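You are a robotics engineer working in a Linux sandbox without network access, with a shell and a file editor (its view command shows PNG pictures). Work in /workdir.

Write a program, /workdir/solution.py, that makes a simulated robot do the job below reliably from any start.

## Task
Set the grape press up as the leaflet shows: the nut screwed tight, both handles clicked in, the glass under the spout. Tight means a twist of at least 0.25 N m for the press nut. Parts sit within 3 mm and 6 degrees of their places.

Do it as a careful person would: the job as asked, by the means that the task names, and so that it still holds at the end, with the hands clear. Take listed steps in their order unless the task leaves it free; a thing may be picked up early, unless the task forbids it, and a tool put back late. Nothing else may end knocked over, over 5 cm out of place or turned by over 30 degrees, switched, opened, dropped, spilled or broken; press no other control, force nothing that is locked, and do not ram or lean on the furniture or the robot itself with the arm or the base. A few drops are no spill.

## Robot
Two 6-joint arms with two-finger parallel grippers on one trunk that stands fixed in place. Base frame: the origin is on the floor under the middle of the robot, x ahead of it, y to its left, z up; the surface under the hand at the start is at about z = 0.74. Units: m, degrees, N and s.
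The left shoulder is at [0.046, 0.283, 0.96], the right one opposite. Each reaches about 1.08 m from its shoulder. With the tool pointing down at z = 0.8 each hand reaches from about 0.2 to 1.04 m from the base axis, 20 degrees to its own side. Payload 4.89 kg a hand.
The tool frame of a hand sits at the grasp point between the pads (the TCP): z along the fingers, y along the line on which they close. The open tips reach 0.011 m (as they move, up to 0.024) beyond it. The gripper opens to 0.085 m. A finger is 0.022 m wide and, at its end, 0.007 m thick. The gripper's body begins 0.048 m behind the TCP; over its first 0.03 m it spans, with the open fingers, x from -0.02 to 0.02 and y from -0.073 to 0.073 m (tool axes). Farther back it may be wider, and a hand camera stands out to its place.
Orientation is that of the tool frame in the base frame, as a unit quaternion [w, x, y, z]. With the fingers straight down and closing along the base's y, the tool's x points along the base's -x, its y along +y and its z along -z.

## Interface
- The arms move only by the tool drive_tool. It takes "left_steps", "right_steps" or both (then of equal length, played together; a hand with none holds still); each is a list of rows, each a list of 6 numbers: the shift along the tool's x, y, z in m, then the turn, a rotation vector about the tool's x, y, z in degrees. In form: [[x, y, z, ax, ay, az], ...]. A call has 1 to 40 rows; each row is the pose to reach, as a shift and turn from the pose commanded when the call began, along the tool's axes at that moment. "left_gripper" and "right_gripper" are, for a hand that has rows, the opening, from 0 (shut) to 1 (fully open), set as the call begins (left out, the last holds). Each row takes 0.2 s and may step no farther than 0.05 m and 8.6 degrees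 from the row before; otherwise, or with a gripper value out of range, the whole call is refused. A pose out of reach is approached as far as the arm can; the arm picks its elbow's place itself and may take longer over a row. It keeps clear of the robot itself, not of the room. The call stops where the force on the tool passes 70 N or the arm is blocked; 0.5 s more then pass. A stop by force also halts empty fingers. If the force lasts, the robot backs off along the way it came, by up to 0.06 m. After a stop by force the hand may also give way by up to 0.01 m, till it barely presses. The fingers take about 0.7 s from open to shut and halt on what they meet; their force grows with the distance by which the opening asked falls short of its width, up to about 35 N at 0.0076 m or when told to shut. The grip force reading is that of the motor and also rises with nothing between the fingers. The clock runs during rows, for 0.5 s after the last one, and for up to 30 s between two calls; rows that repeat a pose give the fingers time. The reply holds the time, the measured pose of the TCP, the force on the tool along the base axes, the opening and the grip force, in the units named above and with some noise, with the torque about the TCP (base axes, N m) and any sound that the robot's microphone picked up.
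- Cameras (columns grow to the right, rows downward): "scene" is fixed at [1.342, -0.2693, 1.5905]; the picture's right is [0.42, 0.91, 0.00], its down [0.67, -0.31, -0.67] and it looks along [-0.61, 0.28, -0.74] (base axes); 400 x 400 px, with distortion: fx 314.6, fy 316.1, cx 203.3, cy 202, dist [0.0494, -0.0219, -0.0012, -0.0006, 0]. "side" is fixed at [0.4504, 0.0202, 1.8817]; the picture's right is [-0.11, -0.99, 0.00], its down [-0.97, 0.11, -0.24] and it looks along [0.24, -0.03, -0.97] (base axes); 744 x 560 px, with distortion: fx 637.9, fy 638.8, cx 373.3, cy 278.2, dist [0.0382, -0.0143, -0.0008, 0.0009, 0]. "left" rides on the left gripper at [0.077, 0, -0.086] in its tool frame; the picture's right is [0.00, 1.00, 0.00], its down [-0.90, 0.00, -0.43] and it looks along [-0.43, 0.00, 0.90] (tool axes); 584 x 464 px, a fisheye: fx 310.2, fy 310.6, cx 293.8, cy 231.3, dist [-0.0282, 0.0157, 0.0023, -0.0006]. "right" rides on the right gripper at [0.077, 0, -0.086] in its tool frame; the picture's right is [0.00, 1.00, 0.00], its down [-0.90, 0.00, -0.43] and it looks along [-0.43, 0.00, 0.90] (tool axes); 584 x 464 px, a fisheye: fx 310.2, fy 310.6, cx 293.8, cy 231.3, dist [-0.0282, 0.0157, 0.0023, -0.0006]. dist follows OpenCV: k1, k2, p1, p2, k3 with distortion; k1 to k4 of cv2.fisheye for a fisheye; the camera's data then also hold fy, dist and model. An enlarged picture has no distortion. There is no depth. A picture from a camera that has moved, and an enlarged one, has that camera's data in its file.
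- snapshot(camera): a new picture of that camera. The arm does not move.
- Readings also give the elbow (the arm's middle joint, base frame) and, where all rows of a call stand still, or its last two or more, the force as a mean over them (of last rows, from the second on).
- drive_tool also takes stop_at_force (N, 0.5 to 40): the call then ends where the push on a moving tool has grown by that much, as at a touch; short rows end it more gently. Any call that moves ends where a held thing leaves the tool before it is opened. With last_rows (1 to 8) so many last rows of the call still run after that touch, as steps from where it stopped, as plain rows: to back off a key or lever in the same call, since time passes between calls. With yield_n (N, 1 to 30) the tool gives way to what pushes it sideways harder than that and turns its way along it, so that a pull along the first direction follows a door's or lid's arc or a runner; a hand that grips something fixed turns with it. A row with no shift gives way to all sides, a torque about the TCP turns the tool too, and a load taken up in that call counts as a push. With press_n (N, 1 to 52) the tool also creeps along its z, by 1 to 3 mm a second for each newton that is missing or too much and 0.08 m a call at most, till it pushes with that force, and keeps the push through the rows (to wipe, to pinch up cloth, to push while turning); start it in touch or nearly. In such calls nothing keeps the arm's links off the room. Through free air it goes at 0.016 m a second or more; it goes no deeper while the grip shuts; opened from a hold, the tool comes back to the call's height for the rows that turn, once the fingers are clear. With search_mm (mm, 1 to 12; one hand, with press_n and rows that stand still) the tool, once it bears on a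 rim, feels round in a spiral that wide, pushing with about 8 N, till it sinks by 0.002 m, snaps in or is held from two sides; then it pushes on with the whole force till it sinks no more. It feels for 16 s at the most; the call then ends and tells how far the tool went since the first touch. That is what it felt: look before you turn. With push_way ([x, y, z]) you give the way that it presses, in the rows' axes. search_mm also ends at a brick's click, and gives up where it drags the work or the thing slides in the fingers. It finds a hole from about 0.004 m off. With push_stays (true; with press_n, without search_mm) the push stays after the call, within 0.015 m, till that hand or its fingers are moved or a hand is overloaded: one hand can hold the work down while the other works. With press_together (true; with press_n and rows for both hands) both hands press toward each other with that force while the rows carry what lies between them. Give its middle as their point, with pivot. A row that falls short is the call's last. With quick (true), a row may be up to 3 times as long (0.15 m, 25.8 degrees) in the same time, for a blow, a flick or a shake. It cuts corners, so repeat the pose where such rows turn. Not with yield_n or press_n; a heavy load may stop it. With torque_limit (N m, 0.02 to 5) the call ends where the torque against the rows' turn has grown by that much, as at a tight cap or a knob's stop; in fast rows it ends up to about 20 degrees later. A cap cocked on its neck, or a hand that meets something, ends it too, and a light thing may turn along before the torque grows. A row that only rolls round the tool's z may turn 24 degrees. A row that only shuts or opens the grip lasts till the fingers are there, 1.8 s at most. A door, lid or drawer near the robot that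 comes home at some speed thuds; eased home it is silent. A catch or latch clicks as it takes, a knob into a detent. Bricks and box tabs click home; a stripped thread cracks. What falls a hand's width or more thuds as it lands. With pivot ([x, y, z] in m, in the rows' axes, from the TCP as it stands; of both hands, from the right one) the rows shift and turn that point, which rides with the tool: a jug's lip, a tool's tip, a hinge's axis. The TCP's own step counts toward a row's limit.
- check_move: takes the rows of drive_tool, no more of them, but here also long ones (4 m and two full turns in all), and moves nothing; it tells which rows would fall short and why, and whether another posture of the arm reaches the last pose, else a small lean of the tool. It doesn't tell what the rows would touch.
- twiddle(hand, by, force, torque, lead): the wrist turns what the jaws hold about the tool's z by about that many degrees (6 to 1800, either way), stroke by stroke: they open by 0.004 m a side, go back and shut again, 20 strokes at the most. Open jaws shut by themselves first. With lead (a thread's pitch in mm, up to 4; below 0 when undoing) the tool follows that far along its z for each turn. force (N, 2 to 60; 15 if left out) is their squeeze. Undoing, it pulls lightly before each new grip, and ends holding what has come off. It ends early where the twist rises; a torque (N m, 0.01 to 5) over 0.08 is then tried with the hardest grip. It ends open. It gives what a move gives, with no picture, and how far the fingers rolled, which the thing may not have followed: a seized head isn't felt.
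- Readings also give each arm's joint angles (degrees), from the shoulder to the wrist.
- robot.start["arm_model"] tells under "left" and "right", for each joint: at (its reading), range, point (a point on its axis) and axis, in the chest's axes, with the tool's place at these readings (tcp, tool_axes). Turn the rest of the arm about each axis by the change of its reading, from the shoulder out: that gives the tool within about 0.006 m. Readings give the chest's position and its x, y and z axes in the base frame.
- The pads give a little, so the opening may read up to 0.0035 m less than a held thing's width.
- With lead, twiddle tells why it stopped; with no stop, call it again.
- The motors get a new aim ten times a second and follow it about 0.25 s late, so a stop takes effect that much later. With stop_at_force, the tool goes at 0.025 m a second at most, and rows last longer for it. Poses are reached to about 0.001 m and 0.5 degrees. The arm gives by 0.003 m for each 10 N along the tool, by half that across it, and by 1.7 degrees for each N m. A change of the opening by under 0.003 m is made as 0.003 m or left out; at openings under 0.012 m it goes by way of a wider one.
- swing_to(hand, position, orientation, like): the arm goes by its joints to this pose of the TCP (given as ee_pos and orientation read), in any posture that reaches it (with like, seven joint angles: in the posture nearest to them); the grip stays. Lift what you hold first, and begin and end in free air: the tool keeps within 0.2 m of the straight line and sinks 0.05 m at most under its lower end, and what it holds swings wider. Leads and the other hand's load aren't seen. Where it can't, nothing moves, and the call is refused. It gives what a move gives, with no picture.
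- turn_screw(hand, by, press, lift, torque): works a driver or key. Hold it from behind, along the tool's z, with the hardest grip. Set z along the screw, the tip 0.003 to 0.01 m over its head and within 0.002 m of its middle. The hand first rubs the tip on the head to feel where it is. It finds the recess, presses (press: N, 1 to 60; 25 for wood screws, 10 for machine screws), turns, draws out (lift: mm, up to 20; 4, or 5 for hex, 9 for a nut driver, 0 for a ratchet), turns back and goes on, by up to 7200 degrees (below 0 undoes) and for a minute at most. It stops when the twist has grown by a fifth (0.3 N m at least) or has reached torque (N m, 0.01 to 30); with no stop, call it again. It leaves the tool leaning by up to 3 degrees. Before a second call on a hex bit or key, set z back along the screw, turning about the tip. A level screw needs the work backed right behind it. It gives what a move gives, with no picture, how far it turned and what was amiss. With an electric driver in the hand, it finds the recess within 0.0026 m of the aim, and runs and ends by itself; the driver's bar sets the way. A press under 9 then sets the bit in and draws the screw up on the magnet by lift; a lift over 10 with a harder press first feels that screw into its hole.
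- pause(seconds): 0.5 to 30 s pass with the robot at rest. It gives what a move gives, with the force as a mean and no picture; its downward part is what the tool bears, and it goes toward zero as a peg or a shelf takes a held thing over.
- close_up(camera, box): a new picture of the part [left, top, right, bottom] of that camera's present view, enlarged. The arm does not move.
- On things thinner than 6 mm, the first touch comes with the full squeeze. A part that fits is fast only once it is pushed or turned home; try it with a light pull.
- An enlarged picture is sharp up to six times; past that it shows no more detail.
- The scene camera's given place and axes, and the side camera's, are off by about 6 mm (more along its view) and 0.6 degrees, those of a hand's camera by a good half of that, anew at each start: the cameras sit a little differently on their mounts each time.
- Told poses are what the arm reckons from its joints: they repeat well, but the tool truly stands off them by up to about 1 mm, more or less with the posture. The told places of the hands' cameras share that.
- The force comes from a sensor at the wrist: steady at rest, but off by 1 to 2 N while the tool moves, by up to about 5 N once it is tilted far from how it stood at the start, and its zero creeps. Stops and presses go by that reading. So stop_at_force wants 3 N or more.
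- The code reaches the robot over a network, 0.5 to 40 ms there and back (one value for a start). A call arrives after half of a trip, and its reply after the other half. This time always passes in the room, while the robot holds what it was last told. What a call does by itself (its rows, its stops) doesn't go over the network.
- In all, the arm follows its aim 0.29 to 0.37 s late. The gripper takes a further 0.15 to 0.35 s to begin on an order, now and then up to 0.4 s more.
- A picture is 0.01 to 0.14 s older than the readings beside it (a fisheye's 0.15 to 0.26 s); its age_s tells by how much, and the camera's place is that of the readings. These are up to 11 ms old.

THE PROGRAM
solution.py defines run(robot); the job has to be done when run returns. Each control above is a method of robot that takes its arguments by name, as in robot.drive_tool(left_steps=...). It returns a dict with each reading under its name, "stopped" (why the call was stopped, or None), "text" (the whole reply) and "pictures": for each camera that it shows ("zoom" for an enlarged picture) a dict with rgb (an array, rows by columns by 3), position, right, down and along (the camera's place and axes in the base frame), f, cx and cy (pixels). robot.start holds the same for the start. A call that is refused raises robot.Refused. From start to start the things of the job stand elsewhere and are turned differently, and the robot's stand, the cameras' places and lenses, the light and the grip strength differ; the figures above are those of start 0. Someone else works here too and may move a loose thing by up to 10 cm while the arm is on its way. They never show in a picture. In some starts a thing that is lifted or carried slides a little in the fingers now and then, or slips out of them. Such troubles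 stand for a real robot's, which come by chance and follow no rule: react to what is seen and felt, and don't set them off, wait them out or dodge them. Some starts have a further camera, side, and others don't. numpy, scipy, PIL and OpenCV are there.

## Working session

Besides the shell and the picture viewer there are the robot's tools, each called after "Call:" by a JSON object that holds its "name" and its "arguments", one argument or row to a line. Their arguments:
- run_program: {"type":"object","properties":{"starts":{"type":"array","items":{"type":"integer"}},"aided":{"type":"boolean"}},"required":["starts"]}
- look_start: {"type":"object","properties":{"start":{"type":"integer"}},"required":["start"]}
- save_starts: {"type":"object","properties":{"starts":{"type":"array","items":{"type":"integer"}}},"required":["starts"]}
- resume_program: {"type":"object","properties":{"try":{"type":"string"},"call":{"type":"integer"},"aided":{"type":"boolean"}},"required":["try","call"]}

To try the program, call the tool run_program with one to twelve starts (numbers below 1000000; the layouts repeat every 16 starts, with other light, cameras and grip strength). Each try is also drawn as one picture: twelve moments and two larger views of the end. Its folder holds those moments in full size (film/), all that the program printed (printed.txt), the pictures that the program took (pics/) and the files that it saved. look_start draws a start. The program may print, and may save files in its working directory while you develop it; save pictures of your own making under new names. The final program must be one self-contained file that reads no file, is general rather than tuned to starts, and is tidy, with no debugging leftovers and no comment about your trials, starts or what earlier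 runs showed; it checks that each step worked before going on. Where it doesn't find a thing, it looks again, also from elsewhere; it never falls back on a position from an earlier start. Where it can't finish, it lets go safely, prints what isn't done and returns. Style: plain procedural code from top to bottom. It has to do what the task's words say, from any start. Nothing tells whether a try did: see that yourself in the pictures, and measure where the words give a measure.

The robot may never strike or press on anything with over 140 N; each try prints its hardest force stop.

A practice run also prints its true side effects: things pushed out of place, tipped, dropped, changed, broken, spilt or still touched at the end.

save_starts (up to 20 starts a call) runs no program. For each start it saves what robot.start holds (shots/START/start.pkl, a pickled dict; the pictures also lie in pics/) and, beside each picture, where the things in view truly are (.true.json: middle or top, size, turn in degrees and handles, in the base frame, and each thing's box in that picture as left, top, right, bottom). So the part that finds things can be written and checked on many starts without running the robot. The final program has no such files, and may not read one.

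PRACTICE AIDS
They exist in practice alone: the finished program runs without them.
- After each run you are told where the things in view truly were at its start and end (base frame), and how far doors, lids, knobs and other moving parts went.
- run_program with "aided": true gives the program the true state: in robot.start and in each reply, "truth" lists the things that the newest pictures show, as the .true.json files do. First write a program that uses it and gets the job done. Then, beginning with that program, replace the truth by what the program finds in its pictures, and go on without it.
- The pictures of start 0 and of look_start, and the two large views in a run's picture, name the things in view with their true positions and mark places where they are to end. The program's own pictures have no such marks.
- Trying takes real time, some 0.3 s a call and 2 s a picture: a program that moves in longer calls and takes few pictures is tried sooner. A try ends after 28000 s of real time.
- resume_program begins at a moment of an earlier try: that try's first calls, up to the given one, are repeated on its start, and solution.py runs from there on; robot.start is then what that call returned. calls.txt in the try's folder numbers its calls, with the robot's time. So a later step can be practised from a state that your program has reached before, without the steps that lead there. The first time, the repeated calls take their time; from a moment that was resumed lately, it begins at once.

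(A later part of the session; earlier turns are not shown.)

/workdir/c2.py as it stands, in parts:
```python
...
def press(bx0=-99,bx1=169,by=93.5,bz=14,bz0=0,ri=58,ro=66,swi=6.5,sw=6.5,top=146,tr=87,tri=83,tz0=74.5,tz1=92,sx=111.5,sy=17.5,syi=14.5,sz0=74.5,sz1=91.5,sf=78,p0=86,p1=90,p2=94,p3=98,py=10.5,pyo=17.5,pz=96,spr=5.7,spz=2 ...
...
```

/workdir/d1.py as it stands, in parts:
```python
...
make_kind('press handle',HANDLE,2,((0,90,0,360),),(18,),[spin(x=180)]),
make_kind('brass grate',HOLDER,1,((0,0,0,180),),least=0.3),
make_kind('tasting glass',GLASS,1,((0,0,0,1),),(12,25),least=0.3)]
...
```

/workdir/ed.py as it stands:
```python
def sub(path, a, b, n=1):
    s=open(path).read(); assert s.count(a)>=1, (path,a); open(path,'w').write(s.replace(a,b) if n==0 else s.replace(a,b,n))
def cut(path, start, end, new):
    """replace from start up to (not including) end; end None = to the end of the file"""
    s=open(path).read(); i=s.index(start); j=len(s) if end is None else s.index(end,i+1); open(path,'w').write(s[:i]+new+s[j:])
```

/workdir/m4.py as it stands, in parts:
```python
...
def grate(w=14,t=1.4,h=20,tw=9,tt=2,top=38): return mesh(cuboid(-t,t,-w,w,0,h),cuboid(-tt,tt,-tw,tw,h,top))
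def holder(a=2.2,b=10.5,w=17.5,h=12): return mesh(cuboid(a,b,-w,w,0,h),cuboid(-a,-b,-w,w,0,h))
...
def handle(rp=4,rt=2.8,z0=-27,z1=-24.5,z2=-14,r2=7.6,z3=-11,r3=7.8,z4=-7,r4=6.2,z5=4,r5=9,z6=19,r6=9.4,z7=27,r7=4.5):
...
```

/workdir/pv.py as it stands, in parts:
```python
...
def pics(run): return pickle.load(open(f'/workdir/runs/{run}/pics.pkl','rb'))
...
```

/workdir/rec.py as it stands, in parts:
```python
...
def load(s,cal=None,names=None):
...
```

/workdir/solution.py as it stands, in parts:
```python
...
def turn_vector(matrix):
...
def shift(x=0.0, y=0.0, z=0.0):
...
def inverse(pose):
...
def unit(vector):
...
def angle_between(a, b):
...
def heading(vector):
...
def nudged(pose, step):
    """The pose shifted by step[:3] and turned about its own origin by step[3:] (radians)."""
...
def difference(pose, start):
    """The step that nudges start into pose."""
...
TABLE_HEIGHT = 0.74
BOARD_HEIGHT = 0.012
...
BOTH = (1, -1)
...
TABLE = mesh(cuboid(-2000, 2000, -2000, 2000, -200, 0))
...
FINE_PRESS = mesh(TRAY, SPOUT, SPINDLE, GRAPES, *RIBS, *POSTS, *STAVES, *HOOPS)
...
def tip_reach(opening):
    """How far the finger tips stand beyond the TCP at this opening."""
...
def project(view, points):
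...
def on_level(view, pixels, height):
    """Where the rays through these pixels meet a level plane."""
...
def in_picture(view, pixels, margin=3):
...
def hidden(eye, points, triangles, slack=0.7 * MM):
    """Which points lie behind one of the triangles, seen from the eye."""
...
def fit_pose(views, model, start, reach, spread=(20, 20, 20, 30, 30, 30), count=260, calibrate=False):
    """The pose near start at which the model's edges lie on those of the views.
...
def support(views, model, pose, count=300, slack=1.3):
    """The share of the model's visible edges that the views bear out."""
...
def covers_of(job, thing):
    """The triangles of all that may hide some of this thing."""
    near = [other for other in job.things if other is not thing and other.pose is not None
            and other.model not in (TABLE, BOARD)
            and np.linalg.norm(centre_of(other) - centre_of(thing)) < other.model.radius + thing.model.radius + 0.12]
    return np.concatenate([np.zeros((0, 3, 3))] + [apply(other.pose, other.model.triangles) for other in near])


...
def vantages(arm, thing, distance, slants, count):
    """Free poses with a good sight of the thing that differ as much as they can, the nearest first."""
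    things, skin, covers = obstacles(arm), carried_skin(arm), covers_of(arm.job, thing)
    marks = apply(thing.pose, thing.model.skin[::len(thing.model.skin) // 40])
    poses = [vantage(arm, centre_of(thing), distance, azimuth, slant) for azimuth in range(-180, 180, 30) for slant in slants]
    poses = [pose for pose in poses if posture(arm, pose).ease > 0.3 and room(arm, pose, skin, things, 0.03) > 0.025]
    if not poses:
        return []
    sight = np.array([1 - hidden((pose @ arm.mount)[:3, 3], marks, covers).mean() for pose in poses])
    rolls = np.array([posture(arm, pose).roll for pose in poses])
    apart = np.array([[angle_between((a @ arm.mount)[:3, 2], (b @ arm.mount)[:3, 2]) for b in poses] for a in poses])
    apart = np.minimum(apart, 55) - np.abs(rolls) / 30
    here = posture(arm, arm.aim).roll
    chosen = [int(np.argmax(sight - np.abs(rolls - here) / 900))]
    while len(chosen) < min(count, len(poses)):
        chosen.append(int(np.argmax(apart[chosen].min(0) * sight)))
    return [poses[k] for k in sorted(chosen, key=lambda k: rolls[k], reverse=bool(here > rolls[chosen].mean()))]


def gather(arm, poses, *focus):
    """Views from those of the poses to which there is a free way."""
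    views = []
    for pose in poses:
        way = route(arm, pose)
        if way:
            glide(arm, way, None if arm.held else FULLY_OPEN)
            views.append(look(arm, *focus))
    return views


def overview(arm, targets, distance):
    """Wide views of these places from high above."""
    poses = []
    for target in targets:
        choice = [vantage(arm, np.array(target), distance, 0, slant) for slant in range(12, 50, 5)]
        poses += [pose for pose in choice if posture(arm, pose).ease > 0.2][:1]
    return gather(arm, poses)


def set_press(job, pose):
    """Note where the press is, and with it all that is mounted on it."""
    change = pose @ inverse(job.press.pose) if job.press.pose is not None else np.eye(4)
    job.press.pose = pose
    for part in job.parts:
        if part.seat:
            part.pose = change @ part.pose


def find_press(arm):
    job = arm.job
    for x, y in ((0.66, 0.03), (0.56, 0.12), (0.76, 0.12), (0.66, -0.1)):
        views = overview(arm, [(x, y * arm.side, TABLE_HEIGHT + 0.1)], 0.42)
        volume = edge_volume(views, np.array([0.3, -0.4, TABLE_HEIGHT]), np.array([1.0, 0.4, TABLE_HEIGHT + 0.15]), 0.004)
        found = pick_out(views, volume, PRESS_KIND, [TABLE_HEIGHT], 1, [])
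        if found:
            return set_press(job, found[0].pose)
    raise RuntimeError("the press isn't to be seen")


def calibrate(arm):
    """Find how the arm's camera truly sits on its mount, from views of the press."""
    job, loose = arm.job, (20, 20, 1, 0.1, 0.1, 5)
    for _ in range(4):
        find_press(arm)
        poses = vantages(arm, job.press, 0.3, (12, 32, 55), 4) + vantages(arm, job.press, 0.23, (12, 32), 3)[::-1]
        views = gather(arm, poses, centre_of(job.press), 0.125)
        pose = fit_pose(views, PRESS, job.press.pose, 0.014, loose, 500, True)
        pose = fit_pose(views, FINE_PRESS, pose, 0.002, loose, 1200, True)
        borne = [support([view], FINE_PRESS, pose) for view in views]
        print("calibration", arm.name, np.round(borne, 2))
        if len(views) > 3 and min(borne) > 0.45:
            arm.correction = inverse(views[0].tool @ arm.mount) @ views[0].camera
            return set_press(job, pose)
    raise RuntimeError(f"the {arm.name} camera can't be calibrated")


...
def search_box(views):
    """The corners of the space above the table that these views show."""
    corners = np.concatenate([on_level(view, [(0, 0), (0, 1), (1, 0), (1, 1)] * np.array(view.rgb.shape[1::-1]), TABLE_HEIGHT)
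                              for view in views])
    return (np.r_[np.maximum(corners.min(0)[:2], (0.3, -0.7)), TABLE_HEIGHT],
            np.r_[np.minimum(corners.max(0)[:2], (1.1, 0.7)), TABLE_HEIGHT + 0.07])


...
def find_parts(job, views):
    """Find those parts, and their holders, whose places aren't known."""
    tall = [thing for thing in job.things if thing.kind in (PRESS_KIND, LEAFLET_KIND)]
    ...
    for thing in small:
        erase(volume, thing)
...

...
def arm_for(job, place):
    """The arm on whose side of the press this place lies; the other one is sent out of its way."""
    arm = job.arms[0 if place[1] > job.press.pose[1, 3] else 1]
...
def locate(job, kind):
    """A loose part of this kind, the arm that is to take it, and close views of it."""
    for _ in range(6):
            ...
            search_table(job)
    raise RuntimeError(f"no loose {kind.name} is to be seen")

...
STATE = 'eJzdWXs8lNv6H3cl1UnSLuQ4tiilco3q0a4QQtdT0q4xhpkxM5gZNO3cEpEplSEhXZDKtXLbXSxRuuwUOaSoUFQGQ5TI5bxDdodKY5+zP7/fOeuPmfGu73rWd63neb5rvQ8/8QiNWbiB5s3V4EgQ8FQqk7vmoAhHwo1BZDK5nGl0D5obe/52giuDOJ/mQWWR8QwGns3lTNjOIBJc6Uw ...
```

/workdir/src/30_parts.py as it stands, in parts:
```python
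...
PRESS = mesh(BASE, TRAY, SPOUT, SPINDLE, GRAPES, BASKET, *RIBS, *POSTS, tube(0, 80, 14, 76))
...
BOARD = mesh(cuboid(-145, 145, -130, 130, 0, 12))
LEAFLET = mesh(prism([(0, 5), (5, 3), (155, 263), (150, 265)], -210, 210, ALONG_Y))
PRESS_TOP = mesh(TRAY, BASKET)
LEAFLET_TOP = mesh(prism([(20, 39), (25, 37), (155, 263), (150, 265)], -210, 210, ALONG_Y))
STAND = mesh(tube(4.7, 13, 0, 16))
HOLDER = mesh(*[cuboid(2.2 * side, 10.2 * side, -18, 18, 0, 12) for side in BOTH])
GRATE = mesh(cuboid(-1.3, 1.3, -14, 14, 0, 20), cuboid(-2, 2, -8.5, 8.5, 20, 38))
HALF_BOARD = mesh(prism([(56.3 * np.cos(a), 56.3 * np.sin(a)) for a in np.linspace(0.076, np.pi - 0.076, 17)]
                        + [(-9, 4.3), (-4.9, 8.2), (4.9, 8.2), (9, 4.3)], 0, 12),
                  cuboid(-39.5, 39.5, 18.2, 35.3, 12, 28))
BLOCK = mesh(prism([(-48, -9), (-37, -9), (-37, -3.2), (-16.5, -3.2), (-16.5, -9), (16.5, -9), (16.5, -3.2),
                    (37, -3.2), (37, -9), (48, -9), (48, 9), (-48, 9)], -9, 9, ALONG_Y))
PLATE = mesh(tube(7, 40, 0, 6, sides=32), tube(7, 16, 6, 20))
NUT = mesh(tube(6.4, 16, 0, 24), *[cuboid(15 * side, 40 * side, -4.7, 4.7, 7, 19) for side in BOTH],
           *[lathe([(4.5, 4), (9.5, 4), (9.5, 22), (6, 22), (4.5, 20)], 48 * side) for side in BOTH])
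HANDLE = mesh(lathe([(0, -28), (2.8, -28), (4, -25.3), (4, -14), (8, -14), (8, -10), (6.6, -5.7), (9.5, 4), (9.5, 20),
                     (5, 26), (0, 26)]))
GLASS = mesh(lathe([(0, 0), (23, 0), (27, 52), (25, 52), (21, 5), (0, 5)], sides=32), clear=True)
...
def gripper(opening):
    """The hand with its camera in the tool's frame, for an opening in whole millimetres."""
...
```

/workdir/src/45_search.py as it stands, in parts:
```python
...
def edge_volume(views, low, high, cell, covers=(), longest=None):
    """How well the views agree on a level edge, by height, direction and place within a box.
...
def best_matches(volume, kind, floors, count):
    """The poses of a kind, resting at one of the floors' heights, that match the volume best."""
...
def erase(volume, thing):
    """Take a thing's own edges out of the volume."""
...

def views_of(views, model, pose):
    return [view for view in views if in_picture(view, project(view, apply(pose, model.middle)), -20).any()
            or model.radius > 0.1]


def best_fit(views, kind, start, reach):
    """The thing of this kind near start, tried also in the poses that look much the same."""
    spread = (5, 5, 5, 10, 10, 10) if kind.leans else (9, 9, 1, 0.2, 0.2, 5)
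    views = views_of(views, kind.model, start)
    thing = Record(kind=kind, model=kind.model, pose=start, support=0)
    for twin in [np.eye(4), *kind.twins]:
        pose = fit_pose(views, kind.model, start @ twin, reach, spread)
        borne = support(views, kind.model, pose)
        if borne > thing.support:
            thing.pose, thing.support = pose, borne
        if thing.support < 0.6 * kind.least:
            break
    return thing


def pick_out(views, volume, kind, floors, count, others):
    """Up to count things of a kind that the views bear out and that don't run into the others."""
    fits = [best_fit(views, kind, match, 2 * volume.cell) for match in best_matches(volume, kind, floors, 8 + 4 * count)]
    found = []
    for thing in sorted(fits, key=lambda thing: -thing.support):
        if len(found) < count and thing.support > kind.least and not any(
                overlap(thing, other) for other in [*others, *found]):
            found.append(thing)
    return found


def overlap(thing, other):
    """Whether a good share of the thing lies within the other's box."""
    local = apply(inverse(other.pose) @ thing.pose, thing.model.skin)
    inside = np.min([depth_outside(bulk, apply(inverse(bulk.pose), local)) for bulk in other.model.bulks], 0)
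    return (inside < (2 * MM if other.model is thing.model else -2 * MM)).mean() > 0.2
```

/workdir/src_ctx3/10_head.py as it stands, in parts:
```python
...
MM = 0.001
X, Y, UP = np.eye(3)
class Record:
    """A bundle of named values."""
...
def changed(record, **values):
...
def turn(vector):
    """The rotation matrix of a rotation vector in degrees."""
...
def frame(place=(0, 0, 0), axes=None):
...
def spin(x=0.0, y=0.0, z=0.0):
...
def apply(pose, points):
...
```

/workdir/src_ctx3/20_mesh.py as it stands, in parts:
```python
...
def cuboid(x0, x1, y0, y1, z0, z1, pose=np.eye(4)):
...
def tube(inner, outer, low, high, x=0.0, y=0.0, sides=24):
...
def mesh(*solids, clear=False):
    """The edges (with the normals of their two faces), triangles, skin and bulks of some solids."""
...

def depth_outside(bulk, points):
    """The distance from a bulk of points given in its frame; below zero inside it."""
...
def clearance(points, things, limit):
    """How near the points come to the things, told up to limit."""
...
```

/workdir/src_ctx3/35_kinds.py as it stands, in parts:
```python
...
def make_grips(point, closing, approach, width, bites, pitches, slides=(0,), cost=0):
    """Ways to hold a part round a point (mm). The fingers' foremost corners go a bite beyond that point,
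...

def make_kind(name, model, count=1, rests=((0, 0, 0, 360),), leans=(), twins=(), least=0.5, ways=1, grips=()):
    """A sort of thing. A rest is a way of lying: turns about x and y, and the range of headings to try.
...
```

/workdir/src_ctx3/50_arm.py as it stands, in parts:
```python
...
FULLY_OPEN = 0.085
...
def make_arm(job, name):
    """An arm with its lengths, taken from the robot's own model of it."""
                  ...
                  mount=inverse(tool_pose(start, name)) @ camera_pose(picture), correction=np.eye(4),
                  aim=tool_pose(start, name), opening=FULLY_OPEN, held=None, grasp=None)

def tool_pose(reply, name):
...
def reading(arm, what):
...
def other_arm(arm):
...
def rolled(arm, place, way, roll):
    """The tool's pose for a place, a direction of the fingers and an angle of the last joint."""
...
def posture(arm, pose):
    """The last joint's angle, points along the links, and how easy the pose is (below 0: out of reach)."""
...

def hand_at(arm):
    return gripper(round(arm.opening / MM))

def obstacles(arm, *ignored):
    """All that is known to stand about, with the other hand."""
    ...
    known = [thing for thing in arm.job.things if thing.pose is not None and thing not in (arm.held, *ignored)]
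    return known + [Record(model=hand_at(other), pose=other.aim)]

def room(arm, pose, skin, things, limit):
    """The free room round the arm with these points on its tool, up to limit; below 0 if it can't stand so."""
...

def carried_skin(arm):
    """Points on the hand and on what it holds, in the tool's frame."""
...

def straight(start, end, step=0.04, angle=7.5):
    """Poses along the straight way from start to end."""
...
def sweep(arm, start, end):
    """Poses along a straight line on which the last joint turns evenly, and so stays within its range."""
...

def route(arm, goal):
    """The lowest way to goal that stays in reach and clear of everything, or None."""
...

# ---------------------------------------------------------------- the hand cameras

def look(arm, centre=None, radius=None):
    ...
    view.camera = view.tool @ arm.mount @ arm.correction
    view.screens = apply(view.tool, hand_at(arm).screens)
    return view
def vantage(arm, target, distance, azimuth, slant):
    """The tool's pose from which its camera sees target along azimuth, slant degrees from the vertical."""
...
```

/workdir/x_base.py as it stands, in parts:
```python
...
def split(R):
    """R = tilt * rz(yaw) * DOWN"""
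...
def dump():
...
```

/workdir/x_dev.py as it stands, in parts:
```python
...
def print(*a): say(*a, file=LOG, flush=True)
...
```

```bash
cd /workdir && python - <<'E'
import re,glob
for f in sorted(glob.glob('runs/01[1-8]_start*/log.txt')):
    L=open(f).read().split('\n');name=''
    for i,l in enumerate(L):
        if l.startswith('examined'): name=l[9:22]
        m=re.search(r'off \(tool axes\) \[(.*?)\] tilt (\d+) \(thought (\d+)\)',l)
        if m:
            v=[float(x) for x in m.group(1).split()]
            if (max(map(abs,v))>1.8 or abs(int(m.group(2))-int(m.group(3)))>3) and L[i+1].startswith('in hand'): print(f[5:16],name,l.strip()[:100],'|',L[i+1][:110])
        if 'SETBACK' in l and 'loose' not in l or 'heard' in l: print(f[5:16],name,l.strip()[:200])
E
```

```text
013_start0/ half round bo SETBACK the half round board has moved
013_start0/ half round bo SETBACK there is no free way for the left arm
014_start0/ half round bo SETBACK the half round board has moved
014_start0/ thrust plate  [268 drive_tool: stopped in row 9 (left hand): the held thing left the tool | ['heard: thud']]
014_start0/ thrust plate  SETBACK the left arm didn't get there: stopped in row 9 (left hand): the held thing left the tool; the commanded pose is now the measured one
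016_start0/ notched block SETBACK there is no way to hold the notched block
016_start0/ handle [879.6 [551 drive_tool:  | ['heard: snap']]
016_start0/ handle [917.8 [579 drive_tool:  | ['heard: snap']]
016_start0/ handle [917.8 [584 drive_tool:  | ['heard: pop']]
016_start0/ glass [ 630.  (pic 223 call 653 t=1275) TRUE held off (tool axes) [ 0.9 -0.8  0.3] tilt 6 (thought 0) | in hand [ 0.  -0.1  0.   0.  -0.1 -0.1] 0.41 [-2.5 -0.2  1.  -0.4 -5.7 -0.4] 0.55
016_start1/ handle [794.7 (pic 113 call 411 t=895) TRUE held off (tool axes) [-0.7  0.7  2.4] tilt 1 (thought 0) | in hand [ 0.1  0.3  0.   0.  -0.  -0.4] 0.51 [-0.1  0.2  2.  -0.  -0.7 -0. ] 0.79
016_start1/ handle [794.7 [419 drive_tool:  | ['heard: snap']]
016_start2/ handle [691.  (pic 104 call 384 t=870) TRUE held off (tool axes) [-0.6  0.2  2.1] tilt 0 (thought 0) | in hand [ 0.1 -0.4  0.  -0.   0.1  0.3] 0.7 [-0.7 -0.2  2.2  0.1  0.1 -0.1] 0.88
016_start2/ handle [691.  [392 drive_tool:  | ['heard: snap']]
016_start2/ handle [691.  SETBACK the handle has slipped out of the fingers
016_start2/ handle [691.  SETBACK the left arm didn't get there: None
016_start2/ handle [745.1 (pic 123 call 433 t=957) TRUE held off (tool axes) [-5.2  1.   6.8] tilt 27 (thought 0) | in hand [ 0.   0.2  0.   0.  -0.2 -0.5] 0.4 [-1.5  0.2  3.8 -0.1 -0.   0.5] 0.54
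016_start2/ handle [745.1 (pic 125 call 436 t=959) TRUE held off (tool axes) [-16.9   0.1  -5.6] tilt 59 (thought 0) | in hand [-0.   0.3 -0.   0.   0.1 -0.9] 0.27 [ 1.9  0.2  0.5  0.   8.3 -0.7] 0.29
016_start2/ handle [745.1 [440 drive_tool: stopped in row 2 (left hand): the held thing left the tool | ['the left tool went since the first touch: [-0.0065, 0.0035, -0.013]', 'heard: thud']]
016_start2/ handle [745.1 SETBACK the handle has slipped out of the fingers
016_start2/ handle [ 551. (pic 134 call 462 t=1011) TRUE held off (tool axes) [ 1.8 -0.4 -2.7] tilt 11 (thought 0) | in hand [ 0.2  0.2  0.1  0.   0.  -0.7] 0.62 [ 1.4  0.2 -2.1 -0.  10.  -0.6] 0.74
016_start2/ handle [ 551. (pic 136 call 465 t=1013) TRUE held off (tool axes) [-12.9  -0.   -9.1] tilt 6 (thought 1) | in hand [-0.  -0.1 -0.   0.   0.  -0.4] 0.15 [-2.  -0.4 -1.5 -0.  -2.1  0.7] 0.31
016_start2/ handle [ 551. [474 drive_tool:  | ['heard: thud']]
016_start2/ handle [335.2 SETBACK something is in the fingers' way at the handle
016_start2/ handle [335.4 [783 drive_tool: stopped in row 4 (right hand): the held thing left the tool | ['heard: thud, thud, thud']]
016_start2/ handle [335.4 SETBACK the handle has slipped out of the fingers
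016_start3/ grate [ 630.9 (pic 34 call 80 t=170) TRUE held off (tool axes) [ 3.2 -0.1 -1.4] tilt 3 (thought 0) | in hand [-0.  0.  0. -0.  0. -0.] 0.88 [-0.1  0.   0.1 -0.   0.1 -0. ] 0.88
016_start3/ notched block SETBACK there is no free way for the left arm
016_start3/ notched block SETBACK there is no free way for the left arm
016_start3/ notched block [235 drive_tool: stopped in row 7 (right hand): the held thing left the tool | ['heard: thud']]
016_start3/ notched block SETBACK the notched block has slipped out of the fingers
016_start3/ notched block SETBACK there is no way to hold the notched block
016_start3/ notched block SETBACK there is no way to hold the notched block
016_start3/ notched block SETBACK there is no way to hold the notched block
018_start0/ handle [879.8 [588 drive_tool:  | ['heard: snap']]
018_start0/ handle [879.8 SETBACK the left arm didn't get there: None
018_start0/ handle [727.1 [603 drive_tool:  | ['heard: pop']]
018_start0/ handle [727.1 (pic 19 call 605 t=1174) TRUE held off (tool axes) [-0.2  0.3  7.1] tilt 1 (thought 0) | in hand [-0.   0.4  0.   0.1  0.1 -0.1] 0.22 [-0.2  0.   6.7  0.5  0.4 -0.1] 0.72
018_start0/ handle [727.1 [620 drive_tool:  | ['heard: snap']]
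018_start0/ handle [727.1 SETBACK the right arm didn't get there: None
018_start0/ handle [727.3 [634 drive_tool:  | ['heard: pop']]
018_start0/ handle [727.3 (pic 26 call 636 t=1226) TRUE held off (tool axes) [-0.6 -0.2  8.2] tilt 0 (thought 0) | in hand [ 0.   0.5  0.   0.  -0.  -0. ] 0.21 [-0.2  0.1  7.9  0.   0.   0.1] 0.74
018_start0/ handle [727.3 [651 drive_tool:  | ['heard: snap']]
018_start0/ handle [727.3 SETBACK the right arm didn't get there: None
018_start0/ handle [727.3 [665 drive_tool:  | ['heard: pop']]
018_start0/ handle [727.3 (pic 33 call 667 t=1278) TRUE held off (tool axes) [-0.2  0.4  8. ] tilt 0 (thought 0) | in hand [-0.   0.4 -0.   0.1  0.2 -0.1] 0.22 [-0.4  0.1  7.5  0.1  0.5 -0. ] 0.75
018_start0/ handle [727.3 [682 drive_tool:  | ['heard: snap']]
018_start0/ handle [727.3 SETBACK the right arm didn't get there: None
```

```bash
cd /workdir && tail -22 runs/016_start0/log.txt | cut -c1-200; OMP_NUM_THREADS=1 python - <<'E'
from pv import *
P=pics('016_start0')
for i in range(len(P)-6,len(P)):
    print(i,[ (t['centre'],t['tilt'],t['foot_top_z']) for t in P[i]['truth'] if 'glass' in t['name'] or 'grape' in t['name']])
E
OMP_NUM_THREADS=1 python pv.py 016_start0 223 224 225 226 +raw
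```

```text
   (pic 218 call 640 t=1252) 
   (pic 219 call 642 t=1256) 
examined glass [ 630.  -375.1  749.9] yaw 6.5 tilt 25.2 [0.48 0.43]
plan 0.48 0.0 [[1.0, -0.0, 0.0, 0.0], [-0.0, -1.0, 0.0, 0.0], [0.0, -0.0, -1.0, 0.051]]
   (pic 220 call 644 t=1260) 
before taking [ 630.3 -375.1  749.9] yaw 161.8 tilt 26.0 0.57
grip 0.0534 34.9 [ 0.6  0.  -0.4]
   (pic 221 call 650 t=1273) TRUE held off (tool axes) [ 0.3 -0.4  0.3] tilt 1 (thought 0)
in hand [ 0.   0.3 -0.   0.1 -0.2  0.2] 0.53 [ 0.  -0.3  0.9  0.2  0.3  0.2] 0.58
   (pic 222 call 651 t=1273) TRUE held off (tool axes) [ 0.1 -0.7  0.3] tilt 1 (thought 0)
press [ 0.1  2.2 -0.1 -0.  -0.   0.2] 0.11
   (pic 223 call 653 t=1275) TRUE held off (tool axes) [ 0.9 -0.8  0.3] tilt 6 (thought 0)
in hand [ 0.  -0.1  0.   0.  -0.1 -0.1] 0.41 [-2.5 -0.2  1.  -0.4 -5.7 -0.4] 0.55
   (pic 224 call 654 t=1275) TRUE held off (tool axes) [ 0.9 -0.4 -0.9] tilt 6 (thought 6)
press [-0.1 -1.5 -0.   0.  -0.  -0.6] 0.09
   [656 drive_tool: stopped in row 3 (right hand): the force on the tool changed by as much as was asked | []]
down [144.6  -0.2  17.4] yaw -0.0 tilt 0.3
slid [129.6   0.3  18.1] yaw -0.0 tilt 0.2 [-0.4 -0.1 -0.2]
   (pic 225 call 662 t=1288) 
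   (pic 226 call 664 t=1291) 
examined glass [571.9  -3.8 758.6] yaw 177.2 tilt 0.7 [0.49 0.47]
MOUNTED glass [129.5  -0.3  18.5] yaw 0.9 tilt 0.6
221 [([0.651, -0.005, 0.853], 0, [0.74, 0.965]), ([0.549, -0.005, 0.82], 1, [0.793, 0.846])]
222 [([0.651, -0.005, 0.853], 0, [0.74, 0.965]), ([0.549, -0.005, 0.82], 1, [0.793, 0.846])]
223 [([0.652, -0.005, 0.853], 0, [0.74, 0.965]), ([0.556, -0.004, 0.784], 6, [0.754, 0.813])]
224 [([0.652, -0.005, 0.853], 0, [0.74, 0.965]), ([0.556, -0.004, 0.784], 6, [0.754, 0.813])]
225 [([0.652, -0.005, 0.853], 0, [0.74, 0.965]), ([0.571, -0.004, 0.784], 0, [0.758, 0.81])]
226 [([0.652, -0.005, 0.853], 0, [0.74, 0.965]), ([0.571, -0.004, 0.784], 0, [0.758, 0.81])]
```

View /workdir/v/a.png

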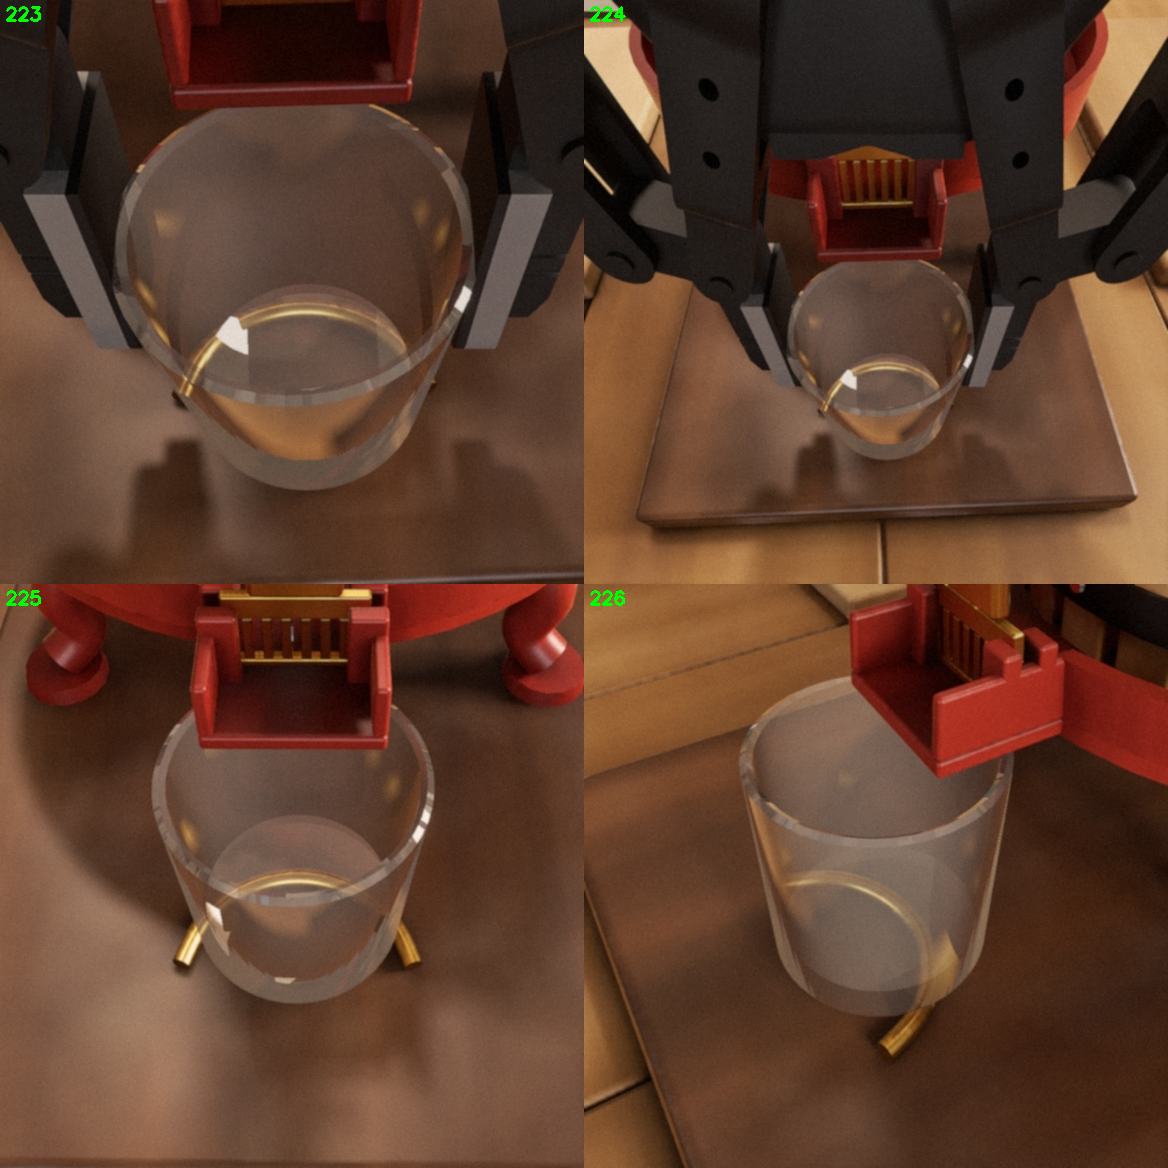

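```bash
cd /workdir && cp -r src src_ctx4 && python - <<'E'
from ed import *
p='src/30_parts.py'
sub(p,"[(0, 5), (5, 3), (155, 263), (150, 265)]","[(0, 3), (3.5, 1), (144, 266), (141, 268)]")
sub(p,"[(20, 39), (25, 37), (155, 263), (150, 265)]","[(18, 37), (21.5, 35), (144, 266), (141, 268)]")
sub(p,"NUT = mesh(tube(6.4, 16, 0, 24), *[cuboid(15 * side","NUT = mesh(tube(6.4, 15.1, 0, 24), *[cuboid(14.5 * side")
p='src/35_kinds.py'
cut(p,"def make_kind",None,'''def make_kind(name, model, count=1, rests=((0, 0, 0, 360),), leans=(), twins=(), least=0.5, ways=1, grips=(), perches=()):
    """A sort of thing. A rest is a way of lying: turns about x and y, and the range of headings to try.
    Twins are turns after which it looks much the same; in so many ways about its z it is the same.
    It may be put down in its first rest or on one of its perches."""
    return Record(name=name, model=model, count=count, leans=leans, twins=twins, least=least, grips=grips,
                  rests=[(turn((x, y, 0)), first, last) for x, y, first, last in rests],
                  perches=[turn((x, y, 0)) for x, y in (rests[0][:2], *perches)],
                  alike=[spin(z=360 * k / ways) for k in range(ways)])


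ANY_HEADING = ((0, 0, 0, 1),)
HALF_CIRCLE = ((0, 0, 0, 180),)
ON_ITS_SIDE = ((0, 90, 0, 360),)
PRESS_KIND = make_kind("press", PRESS, least=0.3)
LEAFLET_KIND = make_kind("leaflet", LEAFLET, 1, ((0, 0, -30, 30),), least=0.2)
BOARD_KIND = make_kind("parts board", BOARD, 2, HALF_CIRCLE, least=0.25)
STAND_KIND = make_kind("stand", STAND, 2, ANY_HEADING)
HOLDER_KIND = make_kind("grate's holder", HOLDER, 1, HALF_CIRCLE, least=0.45)
GRATE_KIND = make_kind("grate", GRATE, 1, ON_ITS_SIDE, (10,), least=0.42, ways=2,
                       grips=make_grips((0, 0, 31), Y, -UP, 18, (7,), (0, 10, 20, 30))
                       + make_grips((2, 0, 30), Y, -X, 18, (2.8,), (-30, -45), cost=2))
HALF_KIND = make_kind("half round board", HALF_BOARD, 2, leans=(10, 20),
                      grips=make_grips((0, 26.75, 22), Y, -UP, 18, (4, 7), (0, 15, -15, 25, -25, 35, -35),
                                       (0, 10, -10, 20, -20)))
BLOCK_KIND = make_kind("notched block", BLOCK, 4, HALF_CIRCLE, (10,), [spin(x=90 * k) for k in (1, 2, 3)], ways=2,
                       grips=make_grips((0, 0, 4), Y, -UP, 18, (4, 9), (0, 15, 25, 35, 45), (0, -10, -20, -30))
                       + make_grips((0, 9, 0), UP, -Y, 18, (8, 12, 16), (35, 45, -35, -45), cost=2)
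                       + make_grips((0, 0, -9), Y, UP, 18, (8, 12, 16), (35, 45), cost=2),
                       perches=((0, 90), (0, -90)))
PLATE_KIND = make_kind("thrust plate", PLATE, 1, ANY_HEADING, (9, 17), least=0.45, ways=18,
                       grips=make_grips((0, 0, 14), Y, -UP, 32, (5,), (0, 15, 30)))
NUT_KIND = make_kind("nut", NUT, 1, HALF_CIRCLE, (12, 25), ways=2,
                     grips=make_grips((0, 0, 14), Y, -UP, 30.4, (8,), (0, 12, 24)))
HANDLE_KIND = make_kind("handle", HANDLE, 2, ON_ITS_SIDE, (18,), [spin(x=180)], least=0.42, ways=24,
                        grips=make_grips((0, 0, 12), Y, -X, 19, (6.5,), (-30, -45, -60), cost=-1)
                        + make_grips((0, 0, 12), Y, -UP, 19, (8,), (0, 20))
                        + make_grips((0, 0, 12), Y, -X, 19, (6.5,), (0, 20), cost=2))
GLASS_KIND = make_kind("glass", GLASS, 1, ANY_HEADING, (12, 25), least=0.38, ways=18,
                       grips=make_grips((0, 0, 44), Y, -UP, 53, (14,), (0, 15, 30, 45)))
PART_KINDS = (GRATE_KIND, HALF_KIND, BLOCK_KIND, PLATE_KIND, NUT_KIND, HANDLE_KIND, GLASS_KIND)
SEARCH_ORDER = (HALF_KIND, PLATE_KIND, NUT_KIND, STAND_KIND, BLOCK_KIND, HOLDER_KIND, HANDLE_KIND, GLASS_KIND, GRATE_KIND)
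''')
E
OMP_NUM_THREADS=1 python - <<'E'
from rec import *
cal=pickle.load(open('cal.pkl','rb'))
for s in range(16):
    V=load(s,cal,names=['survey']);T={t['name']:t for v in V for t in v.truth}
    t=T['brass grate'];pose=frame([*t['centre'][:2],0.752],turn((0,0,t['yaw'])))
    hold=Record(model=HOLDER,pose=pose)
    out=[]
    for scr in (0,1):
        W=[changed(v,screens=np.concatenate([v.screens,apply(pose,HOLDER.triangles)])) for v in V] if scr else V
        f=best_fit(W,GRATE_KIND,pose,0.003);out.append('%.2f %s'%(f.support,((f.pose-pose)[:3,3]*1000).round(1)))
    print(s,out)
E
OMP_NUM_THREADS=1 python - <<'E'
from dev import *
np.set_printoptions(suppress=True,linewidth=200)
for k in PART_KINDS:
    bad=[]
    for i,g in enumerate(k.grips):
        h=gripper(round(g.width/MM)+2)
        c=clearance(apply(g.pose,h.skin),[Record(model=k.model,pose=np.eye(4))],0.01)
        if c<0.0003: bad.append((i,round(c*1000,1)))
    print(k.name,len(k.grips),bad)
E
```

```text
0 ['0.42 [ 0.4  2.2 -3.9]', '0.47 [ 0.6  1.2 -1.7]']
1 ['0.49 [-0.6  2.  -4.1]', '0.53 [-1.6  0.6 -3.1]']
2 ['0.48 [ 1.2 -0.9 -8.6]', '0.45 [-2.1 -0.5 -6.2]']
3 ['0.45 [-0.1  2.2 -5. ]', '0.52 [ 0.6  0.7 -1.6]']
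4 ['0.50 [-0.1  0.9 -4.4]', '0.58 [ 0.2  0.1 -2.6]']
5 ['0.54 [-1.8  0.5 -3.3]', '0.57 [-3.   0.1 -2.4]']
6 ['0.49 [-0.7  0.4 -1.1]', '0.53 [-0.3  0.2  0.3]']
7 ['0.52 [ 0.1 -0.5 -4.2]', '0.56 [-0.2 -0.9 -2.9]']
8 ['0.55 [-0.9 -0.7 -5.4]', '0.57 [-0.2 -0.2 -1.1]']
9 ['0.41 [-1.7  0.9 -3.9]', '0.47 [-0.9  0.1 -0.8]']
10 ['0.59 [-0.6 -1.3  0.9]', '0.57 [-0.2  1.8 -0.7]']
11 ['0.43 [-0.4  4.2  0.7]', '0.43 [-1.6  2.6 -3.6]']
12 ['0.46 [-2.4  1.8 -5.6]', '0.50 [-3.2  1.  -2.5]']
13 ['0.40 [-1.1  1.9 -4.8]', '0.45 [ 0.1  0.2 -4.3]']
14 ['0.43 [-2.7  0.3 -5.3]', '0.44 [-0.2 -0.9 -4.3]']
15 ['0.43 [-1.2  2.1 -3.8]', '0.55 [-0.8  0.5 -2.7]']
grate 12 []
half round board 140 []
notched block 116 []
thrust plate 6 []
nut 6 []
handle 14 []
glass 8 []
```

```bash
cd /workdir && python - <<'E'
from ed import *
p='src/45_search.py'
cut(p,"def views_of","def overlap",'''def views_of(views, model, pose):
    return [view for view in views if in_picture(view, project(view, apply(pose, model.middle)), -20).any()
            or model.radius > 0.1]


def best_fit(views, kind, start, reach, twins=()):
    """The thing of this kind near start, tried also after the twins' turns."""
    spread = (5, 5, 5, 10, 10, 10) if kind.leans else (9, 9, 1, 0.2, 0.2, 5)
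    views = views_of(views, kind.model, start)
    thing = Record(kind=kind, model=kind.model, pose=start, support=0)
    for twin in [np.eye(4), *twins]:
        pose = fit_pose(views, kind.model, start @ twin, reach, spread)
        borne = support(views, kind.model, pose)
        if borne > thing.support:
            thing.pose, thing.support = pose, borne
    return thing


def pick_out(views, volume, kind, floors, count, others, doubts=()):
    """Up to count things of a kind that the views bear out and that don't run into the others.
    Less is made of one that only a single view shows whole, or that lies at a doubted place."""
    fits = [best_fit(views, kind, match, 2 * volume.cell) for match in best_matches(volume, kind, floors, 8 + 4 * count)]
    fits = [best_fit(views, kind, fit.pose, 2 * volume.cell, kind.twins) if kind.twins else fit
            for fit in fits if fit.support > 0.6 * kind.least]
    for fit in fits:
        corners = apply(fit.pose, kind.model.corners)
        whole = sum(in_picture(view, project(view, corners)).all() for view in views)
        fit.support *= 0.85 if whole < 2 and kind.grips else 1
        fit.support *= 0.85 ** sum(np.linalg.norm(centre_of(fit) - place) < 0.02 for place in doubts)
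    found = []
    for thing in sorted(fits, key=lambda thing: -thing.support):
        if len(found) < count and thing.support > kind.least and not any(
                overlap(thing, other) for other in [*others, *found]):
            found.append(thing)
    return found


''')
p='src/20_mesh.py'
sub(p,"def depth_outside",'''def joined(things):
    """One mesh, for matching only, of several things at their poses."""
    return Record(ends=np.concatenate([apply(thing.pose, thing.model.ends) for thing in things]),
                  normals=np.concatenate([thing.model.normals @ thing.pose[:3, :3].T for thing in things]),
                  triangles=np.concatenate([apply(thing.pose, thing.model.triangles) for thing in things]),
                  crease=np.concatenate([thing.model.crease for thing in things]), clear=False)


def centre_of(thing):
    return apply(thing.pose, thing.model.middle)


def depth_outside''')

p='src/50_arm.py'
sub(p,"aim=tool_pose(start, name), opening=FULLY_OPEN, held=None, grasp=None)","aim=tool_pose(start, name), opening=FULLY_OPEN, held=None, grip=None, grasp=None)")
cut(p,"def hand_at","def obstacles",'''def hand_at(opening):
    return gripper(round(min(opening, FULLY_OPEN) / MM))


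''')
sub(p,"hand_at(other)","hand_at(other.opening)")
cut(p,"def carried_skin","def straight",'''def carried_skin(arm, opening):
    """Points on the hand and on what it holds, in the tool's frame. An empty hand is to open so wide."""
    if arm.held:
        return np.concatenate([hand_at(arm.opening).skin[::3], apply(arm.grasp, arm.held.model.skin[::2])])
    return hand_at(opening).skin[::3]


''')
cut(p,"def route","# ---------------------------------------------------------------- the hand cameras",'''def route(arm, goal, opening=FULLY_OPEN):
    """The lowest way to goal that stays in reach and clear of everything, or None."""
    things, skin = obstacles(arm), carried_skin(arm, opening)
    ends = (arm.aim, goal)
    rooms = [room(arm, end, skin, things, 0.03) for end in ends]
    if rooms[1] < 0:
        return None

    def free(pose, care):
        need = care * min(0.025, *(0.7 * near - MM + 0.2 * np.linalg.norm((pose - end)[:2, 3])
                                   for near, end in zip(np.maximum(rooms, 0), ends)))
        return room(arm, pose, skin, things, need + MM) >= need

    def above(end, height, pull, upright):
        place = end[:3, 3] + pull * unit((arm.base - end[:3, 3]) * (1, 1, 0))
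        place[2] = max(place[2], height)
        return rolled(arm, place, -UP if upright else end[:3, 2], posture(arm, end).roll)

    for care, upright, pull in product((1, 0.4), (False, True), (0, 0.05, 0.11, 0.18)):
        for height in TABLE_HEIGHT + np.array([0, 0.13, 0.19, 0.25, 0.3, 0.35, 0.41]):
            stops = [arm.aim, above(arm.aim, height, pull, upright), above(goal, height, pull, upright), goal]
            legs = [sweep(arm, a, b) for a, b in zip(stops, stops[1:]) if not np.allclose(a, b, atol=1e-4)]
            poses = [pose for leg in legs for pose in leg + leg[-1:]] or [goal]
            if all(free(pose, care) for pose in poses[::-4]) and all(free(pose, care) for pose in poses):
                return poses
    return None


def drive(arm, poses, opening=None, **options):
    """Lead the tool through the poses, in as many calls as they need; returns why it stopped, or None."""
    job = arm.job
    if opening is not None:
        options[arm.name + "_gripper"] = float(np.clip(opening / FULLY_OPEN, 0, 1))
    while poses:
        rows = []
        for pose in poses[:40]:
            step = inverse(arm.aim) @ pose
            row = np.r_[step[:3, 3], turn_vector(step[:3, :3])]
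            if np.linalg.norm(row[3:]) > 170:
                break
            rows.append(row.round(6).tolist())
        job.reply = job.robot.drive_tool(**{arm.name + "_steps": rows}, **options)
        last, poses = poses[len(rows) - 1], poses[len(rows):]
        measured, stopped = tool_pose(job.reply, arm.name), job.reply["stopped"]
        error = difference(measured, last)
        astray = np.linalg.norm(error[:3]) > 2 * MM or np.linalg.norm(error[3:]) > 0.02
        arm.aim = measured if stopped or astray or "press_n" in options else nudged(last, 0.25 * error)
        arm.opening = float(np.clip(reading(arm, "grip_width"), 0, FULLY_OPEN))
        if arm.held:
            part, arm.held.pose = arm.held, measured @ arm.grasp
            if arm.opening < 0.5 * arm.grip.width or "left the tool" in (stopped or ""):
                arm.held = None
                lose(part)
                raise RuntimeError(f"the {part.kind.name} has slipped out of the fingers")
        if stopped:
            return stopped
        if astray and poses:
            poses = straight(arm.aim, poses[0]) + poses[1:]
    return None


def glide(arm, poses, opening=None):
    """Move through free air and come to rest."""
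    end = poses[-1]
    for _ in range(3):
        stopped = drive(arm, poses + [end] * 2, opening)
        if stopped:
            raise RuntimeError(f"the {arm.name} arm was stopped: {stopped}")
        if np.linalg.norm((arm.aim - end)[:3, 3]) < 1.5 * MM:
            return
        poses = straight(arm.aim, end, 0.01)
    raise RuntimeError(f"the {arm.name} arm doesn't get there")


def feel(arm, goal, force, step=0.002):
    """Move straight toward goal until something is touched; returns whether it was."""
    return drive(arm, straight(arm.aim, goal, step, 3) + [goal] * 2, stop_at_force=force) is not None


def travel(arm, goal, opening=FULLY_OPEN):
    """Go to goal by a free way, if there is one; returns whether there was."""
    poses = route(arm, goal, opening)
    if poses:
        glide(arm, poses, None if arm.held else opening)
    return bool(poses)


def reach(arm, goal, opening=FULLY_OPEN):
    """Go to goal, if need be by way of the arm's resting place."""
    if not (travel(arm, goal, opening) or park(arm) and travel(arm, goal, opening)):
        raise RuntimeError(f"there is no free way for the {arm.name} arm")


def park(arm):
    """Take the arm to its resting place; returns whether it is there."""
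    goal = rolled(arm, np.array([0.45, 0.52 * arm.side, TABLE_HEIGHT + 0.33]), -UP, 0)
    return np.linalg.norm((goal - arm.aim)[:3, 3]) < 0.01 or travel(arm, goal)


''')
sub(p,"hand_at(arm).screens","hand_at(arm.opening).screens")
E
cat > src/60_find.py <<'E'
# ---------------------------------------------------------------- looking at things

def covers_of(job, thing):
    """The triangles of all that may hide some of this thing."""
    near = [other for other in job.things if other is not thing and other.pose is not None
            and other.model not in (TABLE, BOARD) and not other.model.clear
            and np.linalg.norm(centre_of(other) - centre_of(thing)) < other.model.radius + thing.model.radius + 0.12]
    return np.concatenate([np.zeros((0, 3, 3))] + [apply(other.pose, other.model.triangles) for other in near])


def screened(job, views, thing):
    covers = covers_of(job, thing)
    return [changed(view, screens=np.concatenate([view.screens, covers])) for view in views]


def vantages(arm, thing, distance, slants, count):
    """Free poses with a good sight of the thing that differ as much as they can, the nearest first."""
    things, skin, covers = obstacles(arm), carried_skin(arm, FULLY_OPEN), covers_of(arm.job, thing)
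    marks = apply(thing.pose, thing.model.skin[::len(thing.model.skin) // 40])
    poses = [vantage(arm, centre_of(thing), distance, azimuth, slant) for azimuth in range(-180, 180, 30) for slant in slants]
    poses = [pose for pose in poses if posture(arm, pose).ease > 0.3 and room(arm, pose, skin, things, 0.03) > 0.025]
    if not poses:
        return []
    sight = np.array([1 - hidden((pose @ arm.mount)[:3, 3], marks, covers).mean() for pose in poses])
    rolls = np.array([posture(arm, pose).roll for pose in poses])
    apart = np.array([[angle_between((a @ arm.mount)[:3, 2], (b @ arm.mount)[:3, 2]) for b in poses] for a in poses])
    apart = np.minimum(apart, 55) - np.abs(rolls) / 30
    here = posture(arm, arm.aim).roll
    chosen = [int(np.argmax(sight - np.abs(rolls - here) / 900))]
    while len(chosen) < min(count, len(poses)):
        chosen.append(int(np.argmax(apart[chosen].min(0) * sight)))
    return [poses[k] for k in sorted(chosen, key=lambda k: rolls[k], reverse=bool(here > rolls[chosen].mean()))]


def gather(arm, poses, *focus):
    """Views from those of the poses to which there is a free way."""
    return [look(arm, *focus) for pose in poses if travel(arm, pose)]


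def close_views(arm, thing, slants, count, radius):
    """Views from several sides of the ball with this radius round a thing."""
    for distance in (0.2, 0.26, 0.33):
        poses = vantages(arm, thing, distance, slants, count)
        if len(poses) == count:
            break
    return gather(arm, poses, centre_of(thing), radius)


def overview(arm, targets, distance):
    """Wide views of these places from high above."""
    poses = []
    for target in targets:
        choice = [vantage(arm, np.array(target), distance, 0, slant) for slant in range(12, 50, 5)]
        poses += [pose for pose in choice if posture(arm, pose).ease > 0.2][:1]
    return gather(arm, poses)


def refit(job, views, thing, twins=()):
    """Correct a thing's pose by close views; returns whether they show it."""
    views = screened(job, views, thing)
    found = best_fit(views, thing.kind, thing.pose, 0.005, twins)
    borne = sorted(support([view], thing.model, found.pose) for view in views)
    print("refit", thing.kind.name, show(found.pose), round(found.support, 2), np.round(borne, 2))
    if len(views) < 2 or found.support < 0.9 * thing.kind.least or borne[-2] < 0.6 * thing.kind.least:
        return False
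    thing.pose = found.pose
    return True


def call_arm(job, place):
    """The arm on whose side of the press this place lies; the other one is sent out of its way."""
    arm = job.arms[0 if place[1] > job.press.pose[1, 3] else 1]
    park(other_arm(arm))
    return arm


# ---------------------------------------------------------------- the press

def on_press(job, part):
    return inverse(job.press.pose) @ part.pose
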